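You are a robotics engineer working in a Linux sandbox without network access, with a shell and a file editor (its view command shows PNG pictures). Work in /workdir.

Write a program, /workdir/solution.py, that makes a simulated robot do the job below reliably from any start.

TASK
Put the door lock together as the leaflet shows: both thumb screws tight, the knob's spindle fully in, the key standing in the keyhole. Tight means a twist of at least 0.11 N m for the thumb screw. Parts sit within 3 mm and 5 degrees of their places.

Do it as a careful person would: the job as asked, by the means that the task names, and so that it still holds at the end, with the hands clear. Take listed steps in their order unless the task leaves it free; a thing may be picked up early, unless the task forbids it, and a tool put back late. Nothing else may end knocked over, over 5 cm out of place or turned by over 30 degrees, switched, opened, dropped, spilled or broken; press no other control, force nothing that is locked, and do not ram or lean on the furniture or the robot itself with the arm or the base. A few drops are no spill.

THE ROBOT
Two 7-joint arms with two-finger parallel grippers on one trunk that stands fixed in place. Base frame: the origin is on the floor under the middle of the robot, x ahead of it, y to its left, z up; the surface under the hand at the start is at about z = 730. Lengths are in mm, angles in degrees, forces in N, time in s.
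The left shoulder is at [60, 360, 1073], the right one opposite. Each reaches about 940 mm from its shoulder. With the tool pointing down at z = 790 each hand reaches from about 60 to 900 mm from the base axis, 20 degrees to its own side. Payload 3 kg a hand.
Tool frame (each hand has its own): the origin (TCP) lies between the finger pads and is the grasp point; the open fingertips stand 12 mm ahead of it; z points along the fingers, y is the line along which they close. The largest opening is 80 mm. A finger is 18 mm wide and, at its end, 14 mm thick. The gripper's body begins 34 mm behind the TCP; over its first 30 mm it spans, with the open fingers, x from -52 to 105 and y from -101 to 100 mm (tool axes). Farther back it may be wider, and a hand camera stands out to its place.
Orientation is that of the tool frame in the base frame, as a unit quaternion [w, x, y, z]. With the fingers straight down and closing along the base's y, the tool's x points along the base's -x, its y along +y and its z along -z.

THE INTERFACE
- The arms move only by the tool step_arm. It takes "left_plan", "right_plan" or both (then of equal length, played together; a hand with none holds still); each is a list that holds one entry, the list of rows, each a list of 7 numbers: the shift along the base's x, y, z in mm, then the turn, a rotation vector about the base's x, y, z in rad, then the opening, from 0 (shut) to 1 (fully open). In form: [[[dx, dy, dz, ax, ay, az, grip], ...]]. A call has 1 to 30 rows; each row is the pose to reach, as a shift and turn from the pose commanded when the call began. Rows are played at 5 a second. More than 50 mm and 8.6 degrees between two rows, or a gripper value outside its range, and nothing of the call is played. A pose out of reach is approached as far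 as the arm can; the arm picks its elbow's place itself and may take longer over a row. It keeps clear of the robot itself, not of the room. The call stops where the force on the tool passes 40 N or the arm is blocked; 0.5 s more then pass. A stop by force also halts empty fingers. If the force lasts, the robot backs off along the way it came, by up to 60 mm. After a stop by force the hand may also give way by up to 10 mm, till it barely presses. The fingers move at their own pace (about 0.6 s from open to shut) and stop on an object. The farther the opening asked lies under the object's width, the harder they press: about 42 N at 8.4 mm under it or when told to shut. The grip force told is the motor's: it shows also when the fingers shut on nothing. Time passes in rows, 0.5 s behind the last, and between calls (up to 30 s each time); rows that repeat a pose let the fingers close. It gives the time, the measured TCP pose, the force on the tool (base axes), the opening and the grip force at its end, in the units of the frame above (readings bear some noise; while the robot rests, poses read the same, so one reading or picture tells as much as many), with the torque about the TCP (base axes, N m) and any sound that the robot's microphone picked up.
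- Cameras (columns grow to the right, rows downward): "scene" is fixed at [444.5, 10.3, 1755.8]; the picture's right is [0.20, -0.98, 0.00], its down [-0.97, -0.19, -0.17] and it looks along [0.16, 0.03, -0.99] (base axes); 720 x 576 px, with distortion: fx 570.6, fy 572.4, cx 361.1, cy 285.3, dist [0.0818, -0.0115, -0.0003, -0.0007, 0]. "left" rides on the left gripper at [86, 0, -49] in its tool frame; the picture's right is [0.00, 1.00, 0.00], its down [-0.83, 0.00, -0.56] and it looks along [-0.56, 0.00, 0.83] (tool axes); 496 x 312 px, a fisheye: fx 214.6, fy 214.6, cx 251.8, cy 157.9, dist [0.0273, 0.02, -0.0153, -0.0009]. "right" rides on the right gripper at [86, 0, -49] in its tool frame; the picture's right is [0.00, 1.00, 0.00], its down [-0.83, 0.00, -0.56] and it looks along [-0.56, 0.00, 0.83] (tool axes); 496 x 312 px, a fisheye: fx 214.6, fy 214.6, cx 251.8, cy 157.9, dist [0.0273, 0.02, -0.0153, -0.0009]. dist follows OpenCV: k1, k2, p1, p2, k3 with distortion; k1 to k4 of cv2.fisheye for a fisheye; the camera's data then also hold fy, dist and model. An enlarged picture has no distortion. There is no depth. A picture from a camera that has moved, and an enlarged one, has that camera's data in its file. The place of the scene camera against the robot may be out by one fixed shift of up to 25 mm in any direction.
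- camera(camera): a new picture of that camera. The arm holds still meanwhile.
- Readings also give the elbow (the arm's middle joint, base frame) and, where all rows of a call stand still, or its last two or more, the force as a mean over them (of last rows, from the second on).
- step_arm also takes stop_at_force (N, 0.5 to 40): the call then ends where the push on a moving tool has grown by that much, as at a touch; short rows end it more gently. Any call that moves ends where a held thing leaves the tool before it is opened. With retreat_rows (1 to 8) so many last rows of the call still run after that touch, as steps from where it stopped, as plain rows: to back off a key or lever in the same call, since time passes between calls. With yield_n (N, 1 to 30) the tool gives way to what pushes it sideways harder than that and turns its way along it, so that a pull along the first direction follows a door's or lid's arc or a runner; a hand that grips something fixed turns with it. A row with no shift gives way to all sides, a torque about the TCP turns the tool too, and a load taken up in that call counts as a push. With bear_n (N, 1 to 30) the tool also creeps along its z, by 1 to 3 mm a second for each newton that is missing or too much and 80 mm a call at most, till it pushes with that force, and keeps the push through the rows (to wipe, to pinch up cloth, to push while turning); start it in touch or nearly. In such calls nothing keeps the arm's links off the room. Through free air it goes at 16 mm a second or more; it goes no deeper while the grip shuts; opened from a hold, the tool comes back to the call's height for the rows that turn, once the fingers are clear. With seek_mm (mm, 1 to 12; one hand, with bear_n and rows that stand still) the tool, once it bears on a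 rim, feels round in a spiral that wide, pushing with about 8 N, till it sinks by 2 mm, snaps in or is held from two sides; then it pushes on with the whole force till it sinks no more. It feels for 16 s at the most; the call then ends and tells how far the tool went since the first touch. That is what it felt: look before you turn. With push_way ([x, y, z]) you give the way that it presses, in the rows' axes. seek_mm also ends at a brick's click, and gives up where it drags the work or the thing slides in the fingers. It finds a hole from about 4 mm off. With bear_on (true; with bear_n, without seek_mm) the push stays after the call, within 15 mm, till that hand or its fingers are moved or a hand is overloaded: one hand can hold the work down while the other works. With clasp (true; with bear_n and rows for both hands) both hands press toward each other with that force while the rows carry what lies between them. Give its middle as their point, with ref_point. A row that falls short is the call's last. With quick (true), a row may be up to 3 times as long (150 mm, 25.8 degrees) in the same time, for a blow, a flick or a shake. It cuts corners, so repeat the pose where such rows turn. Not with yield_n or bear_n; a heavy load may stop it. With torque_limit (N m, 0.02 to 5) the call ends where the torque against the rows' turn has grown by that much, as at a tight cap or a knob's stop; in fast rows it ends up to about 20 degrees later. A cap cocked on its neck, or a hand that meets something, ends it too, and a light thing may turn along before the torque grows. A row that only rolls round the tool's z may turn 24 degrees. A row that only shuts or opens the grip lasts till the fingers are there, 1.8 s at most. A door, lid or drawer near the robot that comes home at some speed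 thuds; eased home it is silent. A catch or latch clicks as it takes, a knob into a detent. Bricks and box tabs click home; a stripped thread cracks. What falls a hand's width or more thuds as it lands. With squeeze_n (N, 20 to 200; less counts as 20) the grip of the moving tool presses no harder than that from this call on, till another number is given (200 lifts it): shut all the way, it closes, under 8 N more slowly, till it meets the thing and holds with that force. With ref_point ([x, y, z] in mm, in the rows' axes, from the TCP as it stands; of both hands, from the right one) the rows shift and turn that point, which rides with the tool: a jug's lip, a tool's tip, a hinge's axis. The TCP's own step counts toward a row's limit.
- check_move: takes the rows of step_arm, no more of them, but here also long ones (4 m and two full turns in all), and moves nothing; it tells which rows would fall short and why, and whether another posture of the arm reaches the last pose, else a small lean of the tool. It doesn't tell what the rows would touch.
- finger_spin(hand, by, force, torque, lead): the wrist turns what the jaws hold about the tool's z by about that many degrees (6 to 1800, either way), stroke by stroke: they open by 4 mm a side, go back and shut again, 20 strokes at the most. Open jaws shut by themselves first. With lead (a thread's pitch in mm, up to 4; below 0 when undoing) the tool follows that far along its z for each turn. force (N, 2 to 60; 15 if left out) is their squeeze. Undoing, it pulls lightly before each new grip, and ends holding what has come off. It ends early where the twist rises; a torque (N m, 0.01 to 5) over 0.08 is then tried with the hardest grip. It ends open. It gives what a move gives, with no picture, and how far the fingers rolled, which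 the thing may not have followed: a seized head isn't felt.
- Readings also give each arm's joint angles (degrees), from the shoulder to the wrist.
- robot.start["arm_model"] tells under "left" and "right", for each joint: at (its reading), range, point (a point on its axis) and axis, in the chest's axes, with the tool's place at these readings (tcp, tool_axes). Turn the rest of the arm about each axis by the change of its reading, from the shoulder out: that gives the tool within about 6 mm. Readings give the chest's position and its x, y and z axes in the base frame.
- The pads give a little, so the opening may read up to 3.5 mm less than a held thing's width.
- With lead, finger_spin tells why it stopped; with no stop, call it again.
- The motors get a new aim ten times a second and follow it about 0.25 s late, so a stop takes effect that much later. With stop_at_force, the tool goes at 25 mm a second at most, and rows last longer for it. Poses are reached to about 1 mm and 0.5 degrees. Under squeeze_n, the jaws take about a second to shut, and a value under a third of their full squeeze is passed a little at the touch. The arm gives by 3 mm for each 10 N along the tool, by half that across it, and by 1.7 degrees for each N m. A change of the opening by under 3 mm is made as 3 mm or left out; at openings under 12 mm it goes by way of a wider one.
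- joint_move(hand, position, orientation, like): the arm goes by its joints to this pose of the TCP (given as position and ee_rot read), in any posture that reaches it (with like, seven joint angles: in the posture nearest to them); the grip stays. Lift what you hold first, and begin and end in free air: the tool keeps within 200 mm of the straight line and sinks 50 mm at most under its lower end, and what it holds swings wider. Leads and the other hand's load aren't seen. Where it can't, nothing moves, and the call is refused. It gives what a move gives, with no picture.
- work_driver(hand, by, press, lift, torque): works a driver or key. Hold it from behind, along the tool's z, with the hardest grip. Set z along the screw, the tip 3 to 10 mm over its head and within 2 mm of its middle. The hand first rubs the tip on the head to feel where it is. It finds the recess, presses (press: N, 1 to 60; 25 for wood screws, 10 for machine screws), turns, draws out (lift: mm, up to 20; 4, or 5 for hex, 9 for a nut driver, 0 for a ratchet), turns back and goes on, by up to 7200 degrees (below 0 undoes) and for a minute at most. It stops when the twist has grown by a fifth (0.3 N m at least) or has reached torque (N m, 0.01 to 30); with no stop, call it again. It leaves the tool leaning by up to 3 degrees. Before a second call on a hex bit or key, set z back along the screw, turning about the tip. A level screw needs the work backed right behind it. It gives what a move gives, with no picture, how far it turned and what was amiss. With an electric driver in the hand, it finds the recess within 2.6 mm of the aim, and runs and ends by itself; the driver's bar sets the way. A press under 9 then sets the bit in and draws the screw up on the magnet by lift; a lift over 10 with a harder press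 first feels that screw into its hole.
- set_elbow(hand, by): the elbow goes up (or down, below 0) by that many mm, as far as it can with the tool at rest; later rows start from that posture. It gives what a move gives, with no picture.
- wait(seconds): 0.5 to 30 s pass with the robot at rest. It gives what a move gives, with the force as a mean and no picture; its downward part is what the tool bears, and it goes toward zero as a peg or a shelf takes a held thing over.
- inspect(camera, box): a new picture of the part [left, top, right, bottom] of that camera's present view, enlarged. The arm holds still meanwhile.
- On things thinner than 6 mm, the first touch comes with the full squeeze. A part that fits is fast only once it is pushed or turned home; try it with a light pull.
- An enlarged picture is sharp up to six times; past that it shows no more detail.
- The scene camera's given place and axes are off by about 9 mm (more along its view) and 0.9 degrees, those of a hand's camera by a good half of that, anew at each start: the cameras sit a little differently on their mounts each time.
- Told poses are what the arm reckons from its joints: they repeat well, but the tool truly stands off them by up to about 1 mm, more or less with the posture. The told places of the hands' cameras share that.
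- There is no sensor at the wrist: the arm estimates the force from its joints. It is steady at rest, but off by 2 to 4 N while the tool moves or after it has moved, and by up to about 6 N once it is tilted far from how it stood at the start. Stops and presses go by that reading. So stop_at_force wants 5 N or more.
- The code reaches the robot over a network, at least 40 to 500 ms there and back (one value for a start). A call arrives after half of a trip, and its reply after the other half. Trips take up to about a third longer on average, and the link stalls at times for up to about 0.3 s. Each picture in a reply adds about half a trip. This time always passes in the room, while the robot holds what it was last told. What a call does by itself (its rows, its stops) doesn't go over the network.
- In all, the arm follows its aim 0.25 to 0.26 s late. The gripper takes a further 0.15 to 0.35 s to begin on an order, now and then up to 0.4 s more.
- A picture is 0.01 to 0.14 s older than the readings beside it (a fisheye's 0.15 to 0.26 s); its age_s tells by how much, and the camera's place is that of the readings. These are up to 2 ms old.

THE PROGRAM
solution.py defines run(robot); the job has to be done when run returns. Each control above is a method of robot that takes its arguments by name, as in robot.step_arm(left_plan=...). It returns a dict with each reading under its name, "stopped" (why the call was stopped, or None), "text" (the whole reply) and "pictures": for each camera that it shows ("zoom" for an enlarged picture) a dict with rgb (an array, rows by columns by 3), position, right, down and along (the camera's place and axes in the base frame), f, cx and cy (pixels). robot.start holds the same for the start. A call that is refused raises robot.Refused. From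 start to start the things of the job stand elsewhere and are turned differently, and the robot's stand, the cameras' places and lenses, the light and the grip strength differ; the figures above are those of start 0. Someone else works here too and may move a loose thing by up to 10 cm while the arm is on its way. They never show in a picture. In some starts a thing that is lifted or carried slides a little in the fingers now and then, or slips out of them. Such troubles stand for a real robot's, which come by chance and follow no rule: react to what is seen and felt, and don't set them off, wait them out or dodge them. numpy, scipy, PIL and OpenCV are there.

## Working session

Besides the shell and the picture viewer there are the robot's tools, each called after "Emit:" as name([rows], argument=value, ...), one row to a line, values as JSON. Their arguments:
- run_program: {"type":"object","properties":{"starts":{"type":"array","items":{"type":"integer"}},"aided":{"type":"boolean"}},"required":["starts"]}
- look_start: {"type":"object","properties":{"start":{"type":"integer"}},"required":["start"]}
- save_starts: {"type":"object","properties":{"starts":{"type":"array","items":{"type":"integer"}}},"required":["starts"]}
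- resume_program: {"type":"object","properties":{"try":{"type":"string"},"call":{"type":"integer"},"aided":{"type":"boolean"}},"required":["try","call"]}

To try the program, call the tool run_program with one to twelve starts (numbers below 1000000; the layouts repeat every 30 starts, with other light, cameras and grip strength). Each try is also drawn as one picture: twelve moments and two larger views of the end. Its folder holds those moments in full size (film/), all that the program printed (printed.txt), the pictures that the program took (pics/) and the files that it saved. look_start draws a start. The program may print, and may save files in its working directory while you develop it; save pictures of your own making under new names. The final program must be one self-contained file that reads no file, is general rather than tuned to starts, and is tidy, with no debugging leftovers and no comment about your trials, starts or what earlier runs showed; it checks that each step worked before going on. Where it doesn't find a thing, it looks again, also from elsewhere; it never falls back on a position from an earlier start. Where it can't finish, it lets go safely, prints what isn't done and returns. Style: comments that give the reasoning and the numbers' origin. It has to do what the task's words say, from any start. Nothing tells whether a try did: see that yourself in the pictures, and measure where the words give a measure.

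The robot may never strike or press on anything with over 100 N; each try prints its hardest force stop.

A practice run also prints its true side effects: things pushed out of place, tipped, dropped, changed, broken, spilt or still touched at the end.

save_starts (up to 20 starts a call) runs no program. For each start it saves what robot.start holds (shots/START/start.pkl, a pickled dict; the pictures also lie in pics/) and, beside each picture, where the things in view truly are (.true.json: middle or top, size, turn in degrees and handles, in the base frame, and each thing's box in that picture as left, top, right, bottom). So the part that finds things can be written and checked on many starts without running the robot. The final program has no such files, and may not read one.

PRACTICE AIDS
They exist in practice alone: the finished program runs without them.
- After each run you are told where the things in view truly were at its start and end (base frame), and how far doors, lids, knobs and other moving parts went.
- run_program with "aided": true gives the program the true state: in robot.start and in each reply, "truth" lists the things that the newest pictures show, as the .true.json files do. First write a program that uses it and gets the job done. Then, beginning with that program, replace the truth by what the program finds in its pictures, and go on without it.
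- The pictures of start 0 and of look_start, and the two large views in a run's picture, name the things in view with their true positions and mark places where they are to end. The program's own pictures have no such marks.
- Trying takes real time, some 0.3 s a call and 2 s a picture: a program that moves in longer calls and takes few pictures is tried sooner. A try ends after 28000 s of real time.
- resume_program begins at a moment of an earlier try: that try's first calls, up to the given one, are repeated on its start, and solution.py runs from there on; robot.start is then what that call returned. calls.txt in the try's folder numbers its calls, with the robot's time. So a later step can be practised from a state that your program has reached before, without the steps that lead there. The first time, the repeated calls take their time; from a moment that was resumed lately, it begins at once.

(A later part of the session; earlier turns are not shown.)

```bash
cd /workdir && cat dev/p4_arm.py dev/hooks.py dev/ckpt.py dev/e14.py dev/all.sh
```

```text
# ----------------------------------------------------------------------------
# The arms.
# ----------------------------------------------------------------------------

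DOWN = pose(pitch=180)  # fingers down, the camera on the robot's side
OPEN, TIP = 80.0, 12.0  # the widest opening; how far the fingertips stand ahead of the TCP
# The finger at +y as its own camera sees it, from the pad's face: pad, tip and shank.
FINGER = [loft([(rect(-8.85, 8.85, 0, 9.5), -5.05), (rect(-7.9, 7.9, 0, 9.75), 10.95)]),
          loft([(rect(-8.85, 8.85, 9.5, 14.45), -5.05), (rect(-7.9, 7.9, 9.75, 14.65), 10.95)]),
          loft([(rect(-10.8, 10.8, 17.2, 25.1), -22.1), (rect(-8.35, 8.35, 7.05, 15.85), -5.05)])]
# What a finger hides, with a millimetre to spare.
FINGER_SHADE = Shape(grey=[loft([(rect(-12, 12, 10, 27), -40), (rect(-12, 12, 10, 27), -22),
                                 (rect(-10, 10, 4, 17), -6.2)]), box(-9.7, 9.7, -0.3, 15.5, -6.2, 11.8)])
PALM_SOLID = box(-15, 15, -100, 100, -45, -34.1)
PALM = Shape(grey=[PALM_SOLID])


def cloud(spacing, *levels):
    """Points throughout the solid through these (x0, x1, y0, y1, z) levels."""
    points = []
    for a, b in zip(levels, levels[1:]):
        for x0, x1, y0, y1, z in np.linspace(a, b, int(abs(a[4] - b[4]) / spacing / 2) + 2):
            x, y = np.meshgrid(*(np.linspace(lo, hi, int((hi - lo) / spacing) + 2) for lo, hi in ((x0, x1), (y0, y1))))
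            points.append(np.c_[x.ravel(), y.ravel(), np.full(x.size, z)])
    return np.vstack(points)


# For keeping clear of things: a finger, and the palm, plug, camera and wrist behind it.
FINGER_POINTS = cloud(2.4, (-9, 9, 0, 14.6, TIP), (-9, 9, 0, 15.9, -5), (-11, 11, 12, 26, -22))
HAND_POINTS = np.vstack([cloud(9, (-16, 16, -104, 104, -34), (-32, 32, -104, 104, -70), (-32, 32, -104, 104, -100)),
                         cloud(9, (-54, -30, -22, 22, -42), (-54, -30, -22, 22, -88)),
                         cloud(9, (73, 116, -18, 18, -47), (30, 116, -18, 18, -88)),
                         cloud(18, (-50, 50, -50, 50, -100), (-70, 70, -70, 70, -170), (-70, 70, -70, 70, -260))])


class Trouble(Exception):
    """A step did not go as planned."""


class Stuck(Exception):
    """The job cannot go on."""


def hand_at(point, heading, lean=0.0):
    """Fingers down at that point, turned to heading; a lean about the closing line lifts the camera's side."""
    return pose(*point, heading, 180 + lean)


def raised(T, by):
    return pose(z=by) @ T


def finger_poses(width):
    return pose(y=width / 2), pose(yaw=180) @ pose(y=width / 2)


def finger_points(width):
    return np.vstack([apply(T, FINGER_POINTS) for T in finger_poses(width)])


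def lean_and_heading(T):
    """A tool's orientation as a turn about the vertical followed by the shortest tilt (a rotation vector)."""
    axis = np.cross([0, 0, -1], T[:3, 2])
    tilt = axis / (norm(axis) + 1e-12) * (180 - tilt_of(T))
    return tilt, yaw_of(nudge(np.r_[0, 0, 0, -tilt]) @ T @ DOWN)


class Arm:
    def __init__(self, robot, name):
        self.robot, self.name, self.side = robot, name, 1 if name == "left" else -1
        self.lens = robot.start["pictures"][name]
        model = robot.start["arm_model"][name]
        self.shoulder = np.add(robot.start["chest position"], model["point"][0])
        self.roll_middle = -self.side * abs(np.mean(model["range"][6]))
        self.mounting = np.eye(4)  # the camera's true place against the told one
        self.wood = None  # the table's colour in this camera
        self.bias = np.zeros(3)  # from the told TCP to the one that the pictures tell, which is steadier
        self.opening = OPEN  # as asked; width is what the fingers read
        self.load, self.hold = None, None  # the thing in the fingers, and its pose in the tool frame
        self.gripped, self.votes = 0.0, 0  # the width at which they took it; what pictures say of a spindle's yaw
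        self.read(robot.start)
        self.first_posture = self.angles

    def read(self, reply):
        w, x, y, z = reply[self.name + "_ee_rot"]
        self.T = pose(*(reply[self.name + "_position"] + self.bias))
        self.T[:3, :3] = Rotation.from_quat([x, y, z, w]).as_matrix()
        self.width = reply[self.name + "_grip_width"]
        self.angles = [float(angle) for angle in reply[self.name + "_joint angles"]]
        self.reply = reply
        if self.load:
            self.load.T = self.T @ self.hold

    def call(self, control, **arguments):
        try:
            self.read(getattr(self.robot, control)(**arguments))
        except self.robot.Refused as refusal:
            raise Trouble(f"the robot refused a move ({refusal})") from None

    def grab(self, thing, hold):
        self.load, self.hold, self.gripped, self.votes = thing, hold, self.width, 0

    def holds(self):
        """Empty fingers go on to shut."""
        return self.load is not None and self.width > max(0.15, self.gripped - 6)

    def winding(self):
        """With the upper arm upright, the first and third joints share one axis. Over many moves
        they can turn against each other till one meets its stop, and the hand then falls short."""
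        return abs(self.angles[0] - self.angles[2])

    def unwind(self):
        x, y, z, w = Rotation.from_matrix(self.T[:3, :3]).as_quat().tolist()
        self.call("joint_move", hand=self.name, position=self.T[:3, 3].tolist(), orientation=[w, x, y, z],
                  like=self.first_posture[:6] + self.angles[6:])

    def roll(self, T):
        """How far from the middle of its range the last joint stands for that pose."""
        azimuth = math.degrees(math.atan2(*(T[:3, 3] - self.shoulder)[1::-1]))
        return wrap(lean_and_heading(T)[1] - azimuth - self.roll_middle), azimuth

    def spare(self, T):
        """By how many mm or degrees the pose is within reach. By the arm's model, the wrist lies
        207 mm behind the TCP and 88 mm beside the tool's axis, at most 719 mm from the shoulder."""
        offset = T[:3, 3] - 207 * T[:3, 2] - self.shoulder
        along = offset @ T[:3, 2]
        return min(719 - math.hypot(norm(offset - along * T[:3, 2]) - 88, along), 156 - abs(self.roll(T)[0]))

    def within_reach(self, T):
        """T, drawn toward the shoulder by up to 60 mm if it lies too far out."""
        inward = (self.shoulder - T[:3, 3])[:2]
        options = (pose(*by * inward / norm(inward)) @ T for by in range(0, 61, 2))
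        return next((option for option in options if self.spare(option) > 0), T)

    def outline(self):
        """Points of the hand and of its load, in the tool frame."""
        points = [HAND_POINTS, finger_points(self.width)[::3], finger_points(max(self.width, self.opening))[::3]]
        return np.vstack(points + ([apply(self.hold, self.load.kind.skin)] if self.load else []))

    def between(self, A, B, step=45.0):
        """Poses from A (left out) to B, at most step mm apart, turning the way that the last joint can."""
        (tilt_a, heading), (tilt_b, _) = lean_and_heading(A), lean_and_heading(B)
        turn = sum(self.roll(B)) - sum(self.roll(A))
        # A row may turn 8.6 degrees for its 50 mm; the first and last rows are halves, to ease in and out.
        length = max(norm(B[:3, 3] - A[:3, 3]), 5.6 * (abs(turn) + norm(tilt_b - tilt_a)))
        count = max(1, math.ceil(length / step))
        shares = np.r_[np.arange(0.5, count) / count, 1] if count > 1 else [1]
        return [nudge(np.r_[A[:3, 3] + s * (B[:3, 3] - A[:3, 3]), tilt_a + s * (tilt_b - tilt_a)])
                @ hand_at((0, 0, 0), heading + s * turn) for s in shares]

    def play(self, poses, **options):
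        """Runs through the poses; tells why it stopped early, if it did."""
        origin, poses = self.T, list(poses)
        while poses:
            rows = []
            while poses and len(rows) < 30 and not (rows and norm(rows[-1][3:6]) > 2.8):
                last = poses.pop(0)
                turn = Rotation.from_matrix(last[:3, :3] @ origin[:3, :3].T).as_rotvec()
                rows.append([float(v) for v in (*(last[:3, 3] - origin[:3, 3]), *turn, self.opening / OPEN)])
            self.call("step_arm", **{self.name + "_plan": [rows]}, **options)
            if self.reply["stopped"]:
                return self.reply["stopped"]
            origin = last
        return None

    def line(self, *goals, step=45.0):
        """Poses straight from goal to goal, with a row of rest at each, so that no corner is cut."""
        poses, start = [], self.T
        for goal in goals:
            if gap(start, goal, FINGER_POINTS[::50]) > 0.3:
                poses += self.between(start, goal, step) + [goal]
                start = goal
        return poses

    def go(self, *goals, step=45.0, **options):
        return self.play(self.line(*goals, step=step), **options)

    def follow(self, poses):
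        """As play, where nothing should be in the way."""
        stopped = self.play(poses)
        if stopped or (poses and gap(self.T, poses[-1], FINGER_POINTS) > 4):
            raise Trouble(f"the {self.name} hand did not get where it was sent ({stopped})")

    def reach(self, *goals, step=45.0):
        self.follow(self.line(*goals, step=step))

    def open_to(self, width):
        self.opening = min(width, OPEN)
        self.play([self.T] * 2)

    def window(self, middle, half):
        """An enlarged picture, given by its middle and half its width on the plane 1 ahead of the camera."""
        along = np.linspace(-0.8, 0.8, 5)
        sides = np.array([np.c_[np.full(5, end), along][:, ::order] for end in (-1, 1) for order in (1, -1)])
        rays = middle + half * sides
        radius = np.linalg.norm(rays, axis=2, keepdims=True) + 1e-9
        angle, lens = np.arctan(radius), self.lens
        bent = angle * (1 + sum(k * angle ** (2 * n + 2) for n, k in enumerate(lens["dist"])))
        uv = np.clip(rays / radius * bent * [lens["f"], lens["fy"]] + [lens["cx"], lens["cy"]], 0, lens["rgb"].shape[1::-1])
        # The fisheye bends the square's sides; the box to ask for is the one that lies inside them.
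        box = [uv[0, :, 0].max(), uv[1, :, 1].max(), uv[2, :, 0].min(), uv[3, :, 1].min()]
        view = View(self.robot.inspect(camera=self.name, box=[int(round(v)) for v in box])["pictures"]["zoom"], self)
        self.bias += 0.3 * (view.tool[:3, 3] - self.T[:3, 3])
        self.T = view.tool
        view.blockers = [(PALM, self.T), *((FINGER_SHADE, self.T @ T) for T in finger_poses(self.width))]
        if self.load:
            self.load.T = self.T @ self.hold
        return view

    def look(self, points, widest=0.46):
        """Enlarged pictures of these points of the room: as many as it takes to keep them fine.
        Under a half width of 0.19 a picture gets no sharper."""
        local = apply(inv(self.T @ MOUNT @ self.mounting), points)
        rays = np.clip(local[:, :2] / np.maximum(local[:, 2:], 10), (-1.5, -0.85), (1.5, 0.85))
        low, size = rays.min(0) - 0.03, np.ptp(rays, axis=0) + 0.06
        counts = np.ceil(size / (2 * widest))
        tiles, shares = np.unique((rays - low) // (size / counts), axis=0, return_counts=True)
        return [self.window(np.clip(low + (tile + 0.5) * size / counts, (-1.2, -0.7), (1.2, 0.7)), max(*size / counts / 2, 0.19))
                for tile in tiles[shares > 0.04 * len(rays)]]

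    def own_view(self, view):
        """The view with the tool frame for its room."""
        own = copy.copy(view)
        own.told, own.blockers = MOUNT, [(shape, inv(view.tool) @ T) for shape, T in view.blockers]
        return own


# ---- dev only ----
import pickle, os, time
np.set_printoptions(precision=2, suppress=True, linewidth=200)
LOG = open('log.txt', 'w'); COUNT = [0]; CLOCK = [0]
def log(*a):
    print(f'[{CLOCK[0]:.0f}s c{CALLS[0]}]', *a, file=LOG, flush=True)
CALLS = [0]
class Spy:
    def __init__(s, robot): s._r = robot; s.start = robot.start; s.Refused = robot.Refused
    def __getattr__(s, name):
        f = getattr(s._r, name)
        def g(**kw):
            r = f(**kw); CALLS[0] += 1; CLOCK[0] = r.get('t', CLOCK[0])
            if r.get('truth'): s.truth = r['truth']
            if name == 'finger_spin': log('  keys', [k for k in r if not k.startswith(('left', 'right'))]) if CALLS[0] % 50 == 0 or not hasattr(Spy, 'seen') else 0; Spy.seen = 1
            extra = [l for l in r['text'].split('\n') if not l.startswith(('t:', 'left_', 'right_', 'chest', 'left joints', 'right joints')) and l.strip()]
            if extra and name != 'inspect': log('  !', name, {k: v for k, v in kw.items() if 'plan' not in k}, ' | '.join(extra).replace('; the commanded pose now lies on the row\'s line, as far along as the tool got', '')[:400])
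            return r
        return g
def name_of(shape): return next((k.name for k in KINDS.values() if k.shape is shape), 'other')
_measure = measure
def measure(shape, T, views, spread, others=(), frame=None, tries=2):
    fit = _measure(shape, T, views, spread, others, frame, tries)
    fr = pose(*apply(T, shape.middle)) if frame is None else frame
    COUNT[0] += 1
    sd = np.sqrt(np.diag(np.linalg.inv(fit.information + np.diag(1 / np.square(spread)))))
    log(f'  fit {COUNT[0]} {name_of(shape)} {"hand" if views[0].told is MOUNT else ""} v{len(views)} n{fit.count} s{fit.support:.2f} d', twist(inv(fr) @ fit.T @ inv(T) @ fr), 'sd', sd)
    v = max(views[-4:], key=lambda v: len(v.samples(shape, fit.T, (), 12)[0]) * v.f); im = cv2.resize(v.rgb[:, :, ::-1], None, fx=1.5, fy=1.5, interpolation=cv2.INTER_CUBIC)
    p, d = v.samples(shape, fit.T, others, 5)
    for q in v.pixels(apply(inv(v.camera) @ fit.T, p)): cv2.circle(im, tuple(np.int32(((q + .5) * 1.5 - .5) * 16)), 10, (255, 0, 255), -1, cv2.LINE_AA, 4)
    cv2.putText(im, f'{COUNT[0]} {name_of(shape)} {fit.support:.2f}', (5, 20), 0, 0.7, (255, 0, 0), 2)
    os.makedirs('fits', exist_ok=True); cv2.imwrite(f'fits/{COUNT[0]:03d}.jpg', im)
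    return fit
def true_things(truth, table=730):
    names = {'lock case': 'case', 'lock lever': 'lever', 'square-holed follower': 'follower', 'latch spring': 'spring', 'lock cover': 'cover', 'door knob': 'knob', 'iron key': 'key'}
    out = []
    for t in truth:
        n = names.get(t['name'], t['name'])
        if n not in KINDS: continue
        sh = KINDS[n].shape; z = t['foot_top_z'][0]
        out.append(Thing(n, pose(*t['centre'][:2], z, t['yaw']) @ pose(*-sh.middle[:2])))
    return out

def wrap_method(cls, name, before=None, after=None):
    f = getattr(cls, name)
    def g(s, *a, **k):
        if before: before(s, *a, **k)
        r = f(s, *a, **k)
        if after: after(s, r, *a, **k)
        return r
    setattr(cls, name, g)
def _exc(s, *a): Exception.__init__(s, *a); log(type(s).__name__.upper(), *a)
Trouble.__init__ = _exc; Stuck.__init__ = _exc
wrap_method(Job, 'take', lambda s, t, m: log('==', t.name, m.arm.name, 'cost', round(m.cost, 1), 'at', t.middle.round(), 'tilt', round(tilt_of(t.T)), 'grasp', m.grasp.T[:3, 3], np.round(np.r_[lean_and_heading(m.grasp.T)]), m.opening, m.drop, 'wind', round(m.arm.winding())))
wrap_method(Job, 'set_down', lambda s, m: log('set_down', m.arm.load.name, m.goal[:3, 3].round(), 'tilt', round(tilt_of(m.goal))))
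wrap_method(Job, 'insert', lambda s, m, seat: log('insert', m.arm.load.name))
wrap_method(Job, 'check_hold', None, lambda s, r, arm: s.case and norm((arm.load.middle - s.case.middle)[:2]) < 90 and log('  held', twist(inv(s.case.T) @ arm.load.T), arm.reply['stopped']))
wrap_method(Job, 'sits', lambda s, t, seat: norm((inv(s.case.T @ seat) @ t.T)[:3, 3]) < 30 and log('seated', t.name, twist(inv(s.case.T @ seat) @ t.T)))
wrap_method(Job, 'screw_height', None, lambda s, r, *a: log('screw', round(r, 2), s.case.T[:2, 3], round(yaw_of(s.case.T), 1)))
wrap_method(Job, 'examine', None, lambda s, r, n, T, t: log('examined', n, apply(T, KINDS[n].shape.middle), '->', apply(r.T, KINDS[n].shape.middle), 'tilt', round(tilt_of(r.T)), 's', round(r.support, 2)))
wrap_method(Job, 'find_again', lambda s, t: log('find again', t.name, t.middle), lambda s, r, t: log('found again', t.name, t.middle, 'tilt', round(tilt_of(t.T))))
wrap_method(Job, 'calibrate', None, lambda s, r, arm, shots: log('calibrated', arm.name, twist(arm.mounting), s.case.T[:3, 3], round(yaw_of(s.case.T), 1), r))
wrap_method(Job, 'find_parts', None, lambda s, r, v: log('found', [(t.name, t.middle.round().tolist(), round(yaw_of(t.T))) for t in s.bench.things]))
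wrap_method(Bench, 'workplace', None, lambda s, r, c: r[0] is not None and log('workplace', r[0][:2, 3], round(yaw_of(r[0])), [b.name for b in r[1]]))
wrap_method(Job, 'carry_out', lambda s, step: save_state(s, step))
wrap_method(Job, 'review', lambda s, steps: log('review', steps))
wrap_method(Arm, 'unwind', lambda s: log('unwind', s.name, round(s.winding())), lambda s, r: log('unwound', round(s.winding())))
wrap_method(Job, 'check_spindle', None, lambda s, r, arm: log('spindle', arm.votes.argmax() / 2, 'room yaw', round(yaw_of(arm.load.T), 1)))
_run = run
def run(robot): _run(Spy(robot))
# dev checkpoints: state saved before each step, for resume_program
def save_state(job, tag):
    st=dict(table=job.bench.table, outline=job.bench.outline, things=[(t.name,t.T,t.seat) for t in job.bench.things],
            arms=[(a.mounting,a.wood,a.bias,a.opening) for a in job.arms], calls=CALLS[0], t=CLOCK[0], fitted={k: job.bench.things.index(t) for k, t in job.fitted.items()})
    pickle.dump(st,open(f'state_{tag}.pkl','wb')); log('## checkpoint',tag,'call',CALLS[0])
def load_state(job, st):
    job.bench.table, job.bench.outline = st['table'], st['outline']
    for n,T,seat in st['things']: job.add(n,T).seat=seat
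    job.case=job.bench.all('case')[0]; job.place=job.case.T
    for a,(m,w,b,o) in zip(job.arms,st['arms']): a.mounting,a.wood,a.bias,a.opening=m,w,b,o; a.read(job.robot.start)
    CALLS[0]=st['calls']; job.fitted={k: job.bench.things[i] for k, i in st.get('fitted', {}).items()}
def resumed(robot, start):
    spy=Spy(robot); old=pickle.load(open(start,'rb'))
    spy.start={**old, **robot.start, 'pictures': old['pictures']}
    return spy

def run(robot):
    job = Job(resumed(robot, '/workdir/shots/15/start.pkl'))
    load_state(job, pickle.load(open('/workdir/runs/027_start105/state_1.pkl','rb')))
    for a in job.arms: a.wood=np.r_[a.wood,4.5][:3]
    arm=job.arms[0]; J=lambda: np.round(arm.reply['left_joint angles']).tolist()
    print('start',J(),arm.reply['left_elbow'])
    goals=[job.case.T@STEPS[1][1]]
    move,thing=min(((job.bench.route(t,goals)[0],t) for t in job.bench.all('lever')),key=lambda r:r[0].cost)
    goal=arm.within_reach(raised(thing.T@move.grasp.T,113)); up=raised(arm.T,goal[2,3]-arm.T[2,3])
    arm.opening=50; arm.go(up); print('up',J())
    way=arm.between(arm.T,goal)
    for k in range(0,len(way),4):
        arm.play(way[k:k+4]); print(k,J(),arm.reply['left_elbow'])
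    low=raised(goal,-85)
    r=job.robot.check_move(left_plan=[[[0,0,-85,0,0,0,0.6]]]); print(r['text'][:700]); print([k for k in r])
    park=hand_at((470,480,1060),-60)
    arm.go(raised(arm.T,80),park); print('park',J())
    x,y,z,w=Rotation.from_matrix(park[:3,:3]).as_quat()
    t=arm.reply['t']; arm.call('joint_move',hand='left',position=[470,480,1060],orientation=[w,x,y,z],like=[0,-10,0,130,0,55,-70]); print('jm',J(),arm.reply['t']-t,arm.reply['text'][-300:])
    way=arm.between(arm.T,goal)
    for k in range(0,len(way),4):
        arm.play(way[k:k+4]); print(k,J(),arm.reply['left_elbow'])
    print(arm.go(low),J(),gap(arm.T,low,FINGER_POINTS))
#!/bin/bash
cd /workdir; dev/mk.sh $(ls dev/p[1-9]_*.py) "$@"
```

```bash
cd /workdir && cat dev/p6_find.py
```

```text
# ----------------------------------------------------------------------------
# Getting about, and finding things on the table.
# ----------------------------------------------------------------------------

SURE = 0.42  # a fit with less support than this is not trusted
LEVEL = (2, 2, 0.7, 0.3, 0.3, 2)  # how far off a level thing may be where a chart puts it
ASKEW = (3, 3, 5, 6, 6, 2.5)  # and one that may lean on another
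# The knob on its side rests on its dome and on the spindle's end.
KNOB_LYING = pose(z=23.1, pitch=70.5) @ pose(z=-57)
# How each thing usually lies: (pose over the table, how far off that may be).
USUAL = {"lever": [(pose(z=20), LEVEL)], "thumb screw": [(pose(z=27), LEVEL)], "key": [(pose(z=6), LEVEL)],
         "cover": [(pose(z=12), ASKEW), (pose(), LEVEL)], "knob": [(pose(), LEVEL), (KNOB_LYING, ASKEW)]}
# The holders' places for their parts.
SLOTS = {"screw holder": [("thumb screw", pose(-75, 0, 27)), ("thumb screw", pose(-30, 0, 27)), ("key", pose(15, 0, 6))],
         "lever holder": [("lever", pose(x, -30.3, 20, 90)) for x in (-55, 0, 55)]}
AREA = 480, 1000, -680, 680  # the part of the room that the hands reach


def tumbled(kind):
    """The ways in which a fallen thing comes to rest: low, on a face of its hull that lies under its middle."""
    hull, middle, downs = ConvexHull(kind.shape.points), kind.skin.mean(0), [np.array([0, 0, -1])]
    depths = -(hull.equations @ np.r_[middle, 1])
    for k in np.argsort(depths):
        down = hull.equations[k, :3]
        if depths[k] < 2.5 * depths.min() and (hull.equations @ np.r_[middle + depths[k] * down, 1]).max() < 0.3:
            if len(kind.turns) > 1:
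                down = np.array([math.hypot(*down[:2]), 0, down[2]])
            if max(down @ other for other in downs) < 0.88:
                downs.append(down)
                yield kind.shape.resting(-down)


def fill(chart, points, margin, value):
    """Allows or forbids the chart's cells within margin of the points' hull."""
    mask = np.zeros(chart.allowed.shape, np.uint8)
    hull = cv2.convexHull(np.int32(np.rint((points[:, :2] - chart.origin) / chart.CELL)))
    cv2.fillConvexPoly(mask, hull, 1)
    if margin:
        cv2.polylines(mask, [hull], True, int(margin > 0), 2 * round(abs(margin) / chart.CELL))
    chart.allowed[mask > 0] = value


def patches(chart, look, thinnest):
    """The outlines of the chart's patches of one look, without those under so many cells wide; the largest first."""
    mask = np.uint8(cv2.blur(np.float32(look), (5, 5)) > 70)
    mask = cv2.morphologyEx(cv2.morphologyEx(mask, cv2.MORPH_OPEN, np.ones((thinnest,) * 2)), cv2.MORPH_CLOSE, np.ones((3, 3)))
    lines = cv2.findContours(mask, cv2.RETR_EXTERNAL, cv2.CHAIN_APPROX_SIMPLE)[0]
    return sorted((np.float32(line * chart.CELL + chart.origin) for line in lines), key=cv2.contourArea, reverse=True)


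def table_outline(chart):
    """The hull of the large patches of wood."""
    wood = patches(chart, chart.level(2)[-2], 9)
    return cv2.convexHull(np.vstack([line for line in wood if cv2.contourArea(line) > 0.3 * cv2.contourArea(wood[0])]))


def find_leaflet(chart, outline):
    """The leaflet stands at the back and faces the robot: its foot is the near side of the paper
    that reaches the far end of the table's outline. If there is none, it stands beyond that."""
    chart.allowed[:] = False
    fill(chart, np.r_[outline[:, 0], outline[:, 0] + (40, 0)], 0, True)
    far = outline[..., 0].max()
    paper = [line for line in patches(chart, chart.level(2)[-1] * chart.allowed, 2) if line[..., 0].max() > far - 30]
    if not paper or cv2.contourArea(paper[0]) < 300:
        return pose(far, 0, chart.table)
    hull = cv2.approxPolyDP(cv2.convexHull(paper[0]), 3, True)[:, 0]
    corner, other = sorted(max(zip(hull, np.roll(hull, -1, 0)), key=lambda side: side[0][1] - side[1][1]), key=lambda end: end[0])
    run = (other - corner) / norm(other - corner)
    return pose(*(corner + 210 * run), chart.table, wrap(math.degrees(math.atan2(run[1], run[0])) - 90, 180))


def mounting_from(arm, pads, cases, table):
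    """The camera's mounting, and the case's pose, that explain these (view, fit) pairs best.
    The fingers, whose place in the tool is known, fix its shift; the case, which has to
    stay where it is when seen from all sides, fixes its turn."""
    old, case = arm.mounting, cases[0][1].T if cases else np.eye(4)
    # No fit is taken for better than the arm's own reckoning: 0.15 mm between postures.
    sights = [(view, fit, frame, np.linalg.cholesky(np.linalg.inv(
        np.linalg.inv(fit.information + 1e-3 * np.eye(6)) + np.diag(np.repeat(floor, 3) ** 2))).T)
        for group, frame, floor in ((pads, MOUNT, (0.05, 0.03)), (cases, pose(*apply(case, CASE.middle)), (0.15, 0.05)))
        for view, fit in group]

    def lying(x):
        return pose(*case[:2, 3], table) @ nudge(x[6:]) @ pose(yaw=yaw_of(case))

    def misfit(x):
        rows = [x / [4, 4, 7, 0.35, 0.35, 0.35, 50, 50, 2, 0.15, 0.15, 20]]
        for view, fit, frame, root in sights:
            seen = view.told @ old @ inv(view.told @ nudge(x[:6])) @ (np.eye(4) if frame is MOUNT else lying(x))
            rows.append(root @ twist(inv(frame) @ seen @ inv(fit.T) @ frame))
        return np.concatenate(rows)

    x = least_squares(misfit, np.r_[twist(old), np.zeros(6)], loss="soft_l1").x
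    return nudge(x[:6]), lying(x)


class Motion:
    """Moves one hand at a time over what stands on the table."""

    def __init__(self, robot):
        self.robot = robot
        self.arms = [Arm(robot, "left"), Arm(robot, "right")]
        self.bench = Bench(self.arms, 730.0)

    def park(self, arm):
        """Out of the other arm's way and out of its pictures."""
        goal = hand_at((470, arm.side * 480, 1060), -arm.side * 60)
        if gap(arm.T, goal, FINGER_POINTS) > 10:
            self.travel(arm, goal)
            if arm.winding() > 60:
                arm.unwind()

    def use(self, arm):
        """Gives this arm the table to itself, in a posture that leaves its joints room."""
        for other in self.arms:
            if other is not arm or arm.winding() > 150:
                self.park(other)

    def travel(self, arm, goal, opening=None):
        """Up, across and down to goal, 18 mm over what is known: that also clears any flat-lying part
        that has been moved. A load follows the ground at that height, so that it would not fall far."""
        points, way = arm.outline(), [arm.T, *arm.between(arm.T, goal, 15)]
        heights = np.array([T[2, 3] + self.bench.depth(apply(T, points), 20, [arm.load]) + 18 for T in way])
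        arm.opening = opening or arm.opening
        if not arm.load:
            start, end = (arm.within_reach(raised(T, max(0, heights.max() - T[2, 3]))) for T in (arm.T, goal))
            return arm.reach(start, end, goal)
        heights[[0, -1]] = np.maximum(heights[[0, -1]], (arm.T[2, 3], goal[2, 3]))
        steps = np.arange(len(way))
        heights = (heights - 10 * np.abs(steps[:, None] - steps)).max(1)
        way = [arm.within_reach(raised(T, height - T[2, 3])) for T, height in zip(way, heights)]
        arm.follow(arm.line(way[0], step=30) + way[1:-1:2] + [way[-1], *arm.between(way[-1], goal, 30), goal])


class Sight(Motion):
    """Finds out where things are."""

    def __init__(self, robot):
        super().__init__(robot)
        self.case = None

    def occluders(self, points, skip):
        return [(other.shape, other.T) for other in self.bench.near(points, 90, [skip])]

    def locate(self, thing, views, spread, tries=2):
        """Measures a thing anew; tells whether the views showed it."""
        fit = measure(thing.shape, thing.T, views, spread, self.occluders(thing.points, thing), tries=tries)
        if fit.support > SURE:
            self.settle(thing, fit.T)
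        return fit.support > SURE

    def lock(self):
        """What shows of the lock: the case, till the cover is on."""
        return next((cover for cover in self.bench.all("cover") if cover.seat is not None), self.case)

    def settle(self, thing, T):
        """Notes a thing's pose. What has been put together moves as one."""
        thing.T = T
        if thing is self.lock():
            self.case.T = T if thing is self.case else T @ inv(thing.seat)
            for part in self.bench.things:
                if part.seat is not None:
                    part.T = self.case.T @ part.seat

    def stands(self, arm, point, headings, distance, oblique):
        """For each heading (from the way that the arm points) a free pose whose camera has the point before it."""
        azimuth = arm.roll(pose(*point) @ DOWN)[1]
        # (lean, where in the picture, how far): from straight above, then more and more from the side.
        ways = [(23, -0.2, 1), (34, 0, 1), (0, -0.2, 1), (0, 0.1, 1.15), (-18, 0.1, 1.3), (-25, 0.1, 1.7)]
        for heading in headings:
            for lean, row, far in ways[2:3] * oblique + ways:
                T = hand_at((0, 0, 0), azimuth + heading, lean)
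                T = pose(*(point - apply(T @ MOUNT, far * distance * np.array([0, row, 1])))) @ T
                # 100 mm over the table is above the key, the tallest part.
                if (arm.spare(T) > 5 and T[2, 3] > self.bench.table + 100
                        and self.bench.depth(apply(T, arm.outline()), 25) < -15):
                    yield T
                    break

    def nearer_arm(self, point):
        return min(self.arms, key=lambda arm: norm(point - arm.shoulder))

    def close_views(self, points, count=1, distance=200, arm=None, widest=0.7, oblique=False):
        """Pictures of these points from count sides."""
        middle = (points.min(0) + points.max(0)) / 2
        arm, views = arm or self.nearer_arm(middle), []
        self.use(arm)
        headings = -arm.side * np.array([0, 180, 90, -90, 135, 45])
        for T in itertools.islice(self.stands(arm, middle, headings, distance, oblique), count):
            self.travel(arm, T, OPEN)
            views += arm.look(points, widest)
        return views

    def survey(self, arm, x=650):
        """The arm's half of the table from two stands 400 mm above it, the camera looking straight down."""
        self.use(arm)
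        views, T = [], hand_at((0, 0, 0), 180, 34.2)
        for y in (420, 140):
            self.travel(arm, pose(*(np.array([x, arm.side * y, self.bench.table + 400]) - apply(T, MOUNT[:3, 3]))) @ T, OPEN)
            views += [arm.window(np.array(middle), 0.33) for middle in itertools.product((-0.3, 0.3), (-0.5, 0.1))]
        arm.wood = np.median(np.vstack([colour(view.tone[::8, ::8]).reshape(-1, 3) for view in views]), 0)
        return views

    def see_fingers(self, arm):
        """A first calibration of the camera on the hand's own fingers; gives the views and their fits."""
        self.travel(arm, hand_at((600, arm.side * 430, 1000), 0))
        shots = []
        for width in (20, 50, 80):
            arm.open_to(width)
            view = arm.own_view(arm.look(apply(arm.T, np.r_[finger_points(width + 8), [(15, 0, -36)]]), 2)[0])
            view.blockers = []
            solids = [placed(T, solid) for T in finger_poses(arm.width) for solid in FINGER]
            shots.append((view, Shape(grey=[*solids, PALM_SOLID])))
        for spread in ((3.5, 3.5, 7, 0.3, 0.3, 0.3), (1, 1, 1.5, 0.3, 0.3, 0.3)):
            pads = [(view, measure(shape, np.eye(4), [view], spread, frame=MOUNT)) for view, shape in shots]
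            arm.mounting = mounting_from(arm, pads, [], 0)[0]
        return shots

    def calibrate(self, arm, shots):
        """Completes the camera's calibration on the case, seen from three sides."""
        views = self.close_views(self.case.points, 3, 215, arm)
        for spread in ((3, 3, 2, 0.5, 0.5, 1.5), (0.8, 0.8, 0.8, 0.4, 0.4, 0.5)):
            pads = [(view, measure(shape, np.eye(4), [view], (1, 1, 1.5, 0.3, 0.3, 0.3), frame=MOUNT)) for view, shape in shots]
            cases = [(view, measure(CASE, self.case.T, [view], spread, tries=3)) for view in views]
            cases = [(view, fit) for view, fit in cases if fit.support > SURE]
            if not cases:
                return False
            arm.mounting, self.case.T = mounting_from(arm, pads, cases, self.bench.table)
        return len(cases) > 1

    def open_chart(self, views, area=AREA, skip=None):
        """A chart in which the table's free parts are allowed."""
        chart = Chart(views, self.bench.table, area)
        self.mask(chart, skip)
        return chart

    def mask(self, chart, skip=None, only=None):
        chart.allowed[:] = False
        fill(chart, self.bench.outline[:, 0], 4, True)
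        for thing in self.bench.things:
            if thing is not skip and (only is None or thing.name in only):
                fill(chart, thing.points, 0, False)

    def sightings(self, chart, name, rests, count, thing=None):
        """(score, pose, spread) of the likeliest places of a thing, the best first. The score adds
        the match in the chart to the share of its edges that the pictures themselves show."""
        shape, found = KINDS[name].shape, []
        for rest, spread in rests:
            rolls = tilt_of(rest) < 5 and name in ("thumb screw", "knob")
            for match, T in chart.candidates(shape, rest, count, 3 if spread is ASKEW else 1, (0, 1 if rolls else 360)):
                others = self.occluders(apply(T, shape.points), thing)
                fit = measure(shape, T, chart.views, spread, others)
                if spread is ASKEW:
                    fit = measure(shape, fit.T, chart.views, np.multiply(spread, 0.4), others)
                found.append((match + fit.support, fit.T, spread))
        return sorted(found, key=lambda entry: -entry[0])

    def confirm(self, name, sightings, thing=None, sides=1):
        """The pose of that sighting which a close look bears out best, or None."""
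        shape, best = KINDS[name].shape, Fit(None, SURE + 0.12, None, 0)
        twins = [other for other in self.bench.all(name) if other is not thing]
        sightings = [entry for entry in sightings if entry[0] > 0.65 and all(
            norm(apply(entry[1], shape.middle) - other.middle) > 6 for other in twins)]
        for _, T, spread in sightings[:4]:
            if best.support < 0.68:
                points = apply(T, shape.points)
                views = self.close_views(np.r_[points - 12, points + 12], sides)
                others = self.occluders(points, thing)
                fit = measure(shape, T, views, np.multiply(spread, 0.7), others, tries=3)
                if spread is ASKEW:
                    fit = measure(shape, fit.T, views, np.multiply(spread, 0.3), others)
                if name in ("follower", "spring"):
                    fit = best_yaw(shape, fit.T, views, others)
                best = max(best, fit, key=lambda entry: entry.support)
        return best.T

    def add(self, name, T):
        self.bench.things.append(Thing(name, T))
        return self.bench.things[-1]

    def find_holder(self, chart, name):
        """Wood on wood shows poorly, so a holder is told by the parts that it carries."""
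        part, slots = SLOTS[name][0][0], [T for kind, T in SLOTS[name] if kind != "key"]
        shape, holder = KINDS[part].shape, KINDS[name].shape
        if part == "lever":
            guesses = [T @ inv(slot) for _, T, _ in self.sightings(chart, part, USUAL[part], 4)[:2] for slot in slots]
        else:
            guesses = [T @ pose(yaw=turn) for _, T, _ in self.sightings(chart, name, [(pose(), LEVEL)], 3) for turn in (0, 180)]
        scored = []
        for T in guesses:
            fit = measure(holder, T, chart.views, (2, 2, 0.3, 0.1, 0.1, 1), [(shape, T @ slot) for slot in slots])
            fits = [measure(shape, fit.T @ slot, chart.views, LEVEL, [(holder, fit.T)]) for slot in slots]
            scored.append((fit.support + 2 * np.mean([f.support for f in fits]), fit.T, [f.T for f in fits]))
        _, T, poses = max(scored, key=lambda entry: entry[0])
        self.add(name, T)
        for (kind, slot), found in itertools.zip_longest(SLOTS[name], poses):
            self.add(kind, T @ slot if found is None else found)

    def find_cover_holder(self, chart):
        """It may lie mostly under the cover. What the cover hides then speaks neither for nor against a place."""
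        cover = self.bench.all("cover")[0]
        chart.allowed[:] = False
        fill(chart, cover.points, 8, True)
        hidden = chart.allowed.copy()
        self.mask(chart)
        for maps in (chart.level(height) for height in range(2, 20, 4)):
            maps[:, hidden] = maps[:, chart.allowed].mean(1)[:, None]
        self.mask(chart, cover)
        # Only the holder can keep all of the cover off the table.
        if cover.points[:, 2].min() > self.bench.table + 12:
            chart.allowed[:] = False
            fill(chart, cover.middle[None], 60, True)
        fits = [measure(COVER_HOLDER, T, chart.views, LEVEL, self.occluders(apply(T, COVER_HOLDER.points), None))
                for _, T in chart.candidates(COVER_HOLDER, pose(), 12)]
        self.add("cover holder", max(fits, key=lambda fit: (fit.support - 0.2) * math.sqrt(fit.count)).T)

    def find_case(self, views):
        chart = Chart(views, self.bench.table, AREA)
        self.bench.things, self.bench.outline = [], table_outline(chart)
        self.add("leaflet", find_leaflet(chart, self.bench.outline))
        # Till the cameras are calibrated, their pictures do not agree; so each is searched alone.
        found = [entry for arm in self.arms for entry in self.sightings(
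            self.open_chart([view for view in views if view.arm is arm]), "case", [(pose(), LEVEL)], 2)]
        return [T for _, T, _ in sorted(found, key=lambda entry: -entry[0])]

    def find_parts(self, views):
        """All things but the case, the large and plain ones first, so that they are not taken for small ones."""
        chart = self.open_chart(views)
        self.add("cover", self.sightings(chart, "cover", USUAL["cover"], 3)[0][1])
        for name in SLOTS:
            self.mask(chart)
            self.find_holder(chart, name)
        for name in ("knob", "dead bolt", "latch bolt", "follower", "spring"):
            # A bolt may lie half under the cover.
            self.mask(chart, self.bench.all("cover")[0] if "bolt" in name else None)
            T = self.confirm(name, self.sightings(chart, name, USUAL.get(name, [(pose(), LEVEL)]), 5))
            if T is not None:
                self.add(name, T)
        self.find_cover_holder(chart)

    def overview(self, point):
        """A chart's worth of pictures of the 170 mm around point, from two sides."""
        ring = np.c_[circle(170, *point[:2]), np.full(20, self.bench.table)]
        area = np.c_[np.mgrid[-3:4, -3:4].reshape(2, -1).T * 55 + point[:2], np.full(49, self.bench.table)]
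        views = self.close_views(np.r_[ring, area], 2, 330, widest=0.36)
        return views, (point[0] - 180, point[0] + 180, point[1] - 180, point[1] + 180)

    def spots(self, chart, name, thing):
        """Poses at the few different places where the chart shows the thing best, in any lie and at any
        height up to the screw holder's. Places on the other parts, and far from the last one, come later."""
        kind, found, chosen = KINDS[name], [], []
        self.mask(chart, only=["leaflet"])
        rests = [pose(), *(tumbled(kind) if kind.spans else [])]
        for rest, height in itertools.product(rests, (0, 9, 22, 36)):
            for match, T in chart.candidates(kind.shape, raised(rest, height), 4, 2):
                middle = apply(T, kind.shape.middle)
                taken = any(other.depth(middle[None] * [1, 1, 0], 5) > 0 for other in self.bench.things
                            if other is not thing and other.kind.grasps and other is not self.case and other.seat is None)
                found.append((match - 0.25 * taken - (norm(middle - thing.middle) / 1500 if thing else 0), middle, T))
        for _, middle, T in sorted(found, key=lambda entry: -entry[0]):
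            if len(chosen) < 3 and all(norm((middle - other)[:2]) > 25 for other in chosen):
                chosen.append(middle)
                yield T

    def examine(self, name, T, thing):
        """The best fit of a thing that lies about at T, in whatever way, from three sides."""
        shape, bench = KINDS[name].shape, self.bench
        middle, extent = apply(T, shape.middle), shape.radius + 22
        around = np.array([(*(middle[:2] + offset), bench.table + z) for offset in circle(extent, n=8) for z in (0, 35)])
        views = self.close_views(around, 3, max(200, 2.2 * extent), oblique=True)
        others = self.occluders(around, thing)
        twins = [other.middle for other in bench.all(name) if other is not thing]

        def merit(fit):
            points = apply(fit.T, KINDS[name].skin)
            if points[:, 2].min() < bench.table - 3 or any(norm(apply(fit.T, shape.middle) - twin) < 2 for twin in twins):
                return -1
            return fit.evidence * (1 if bench.depth(points, 3, [thing]) > -3 else 0.8)  # things do not hover

        if not views:
            return Fit(T, 0, None, 0)
        fits = [measure(shape, start, views, (2, 2, 2, 6, 6, 6), others)
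                for start in [T, *(any_poses(shape, views, middle, bench.table, others, 24) if name != "case" else [])]]
        for keep, spread in ((10, (1.5, 1.5, 1.5, 5, 5, 5)), (5, (1, 1, 1, 3, 3, 3))):
            fits = [max(fit, measure(shape, fit.T, views, spread, others), key=merit) for fit in sorted(fits, key=merit)[-keep:]]
        if name in ("follower", "spring"):
            fits += [best_yaw(shape, fit.T, views, others) for fit in fits]
        best = max(fits, key=merit)
        return best if merit(best) > 0 else Fit(T, 0, None, 0)

    def search(self, name, thing=None):
        """Looks for a thing that was not found, or has been moved or dropped: at and near its last
        place, then all over the table from other stands than at first. Gives its pose, or None."""
        def guesses(near):
            rests = near and self.bench.depth(thing.points, 1, [thing]) > -3
            if rests:
                yield thing.T
            views, area = self.overview(thing.middle) if near else (
                [view for arm in self.arms for view in self.survey(arm, 700)], AREA)
            yield from self.spots(Chart(views, self.bench.table, area), name, thing)
            if near and not rests:
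                yield thing.T

        best = Fit(None, SURE + 0.08, None, 0)
        for near in (True, False) if thing else (False,):
            for T in guesses(near):
                fit = self.examine(name, T, thing)
                best = fit if fit.support > SURE + 0.08 and fit.evidence > best.evidence else best
                if best.support > 0.6:
                    break
            if best.T is not None:
                return best.T
        return None

    def find_again(self, thing):
        T = self.confirm(thing.name, [(1, thing.T, LEVEL)], thing, 2) if thing is self.lock() else None
        T = self.search(thing.name, thing) if T is None else T
        if T is None:
            raise Stuck(f"the {thing.name} cannot be found")
        self.settle(thing, T)
```

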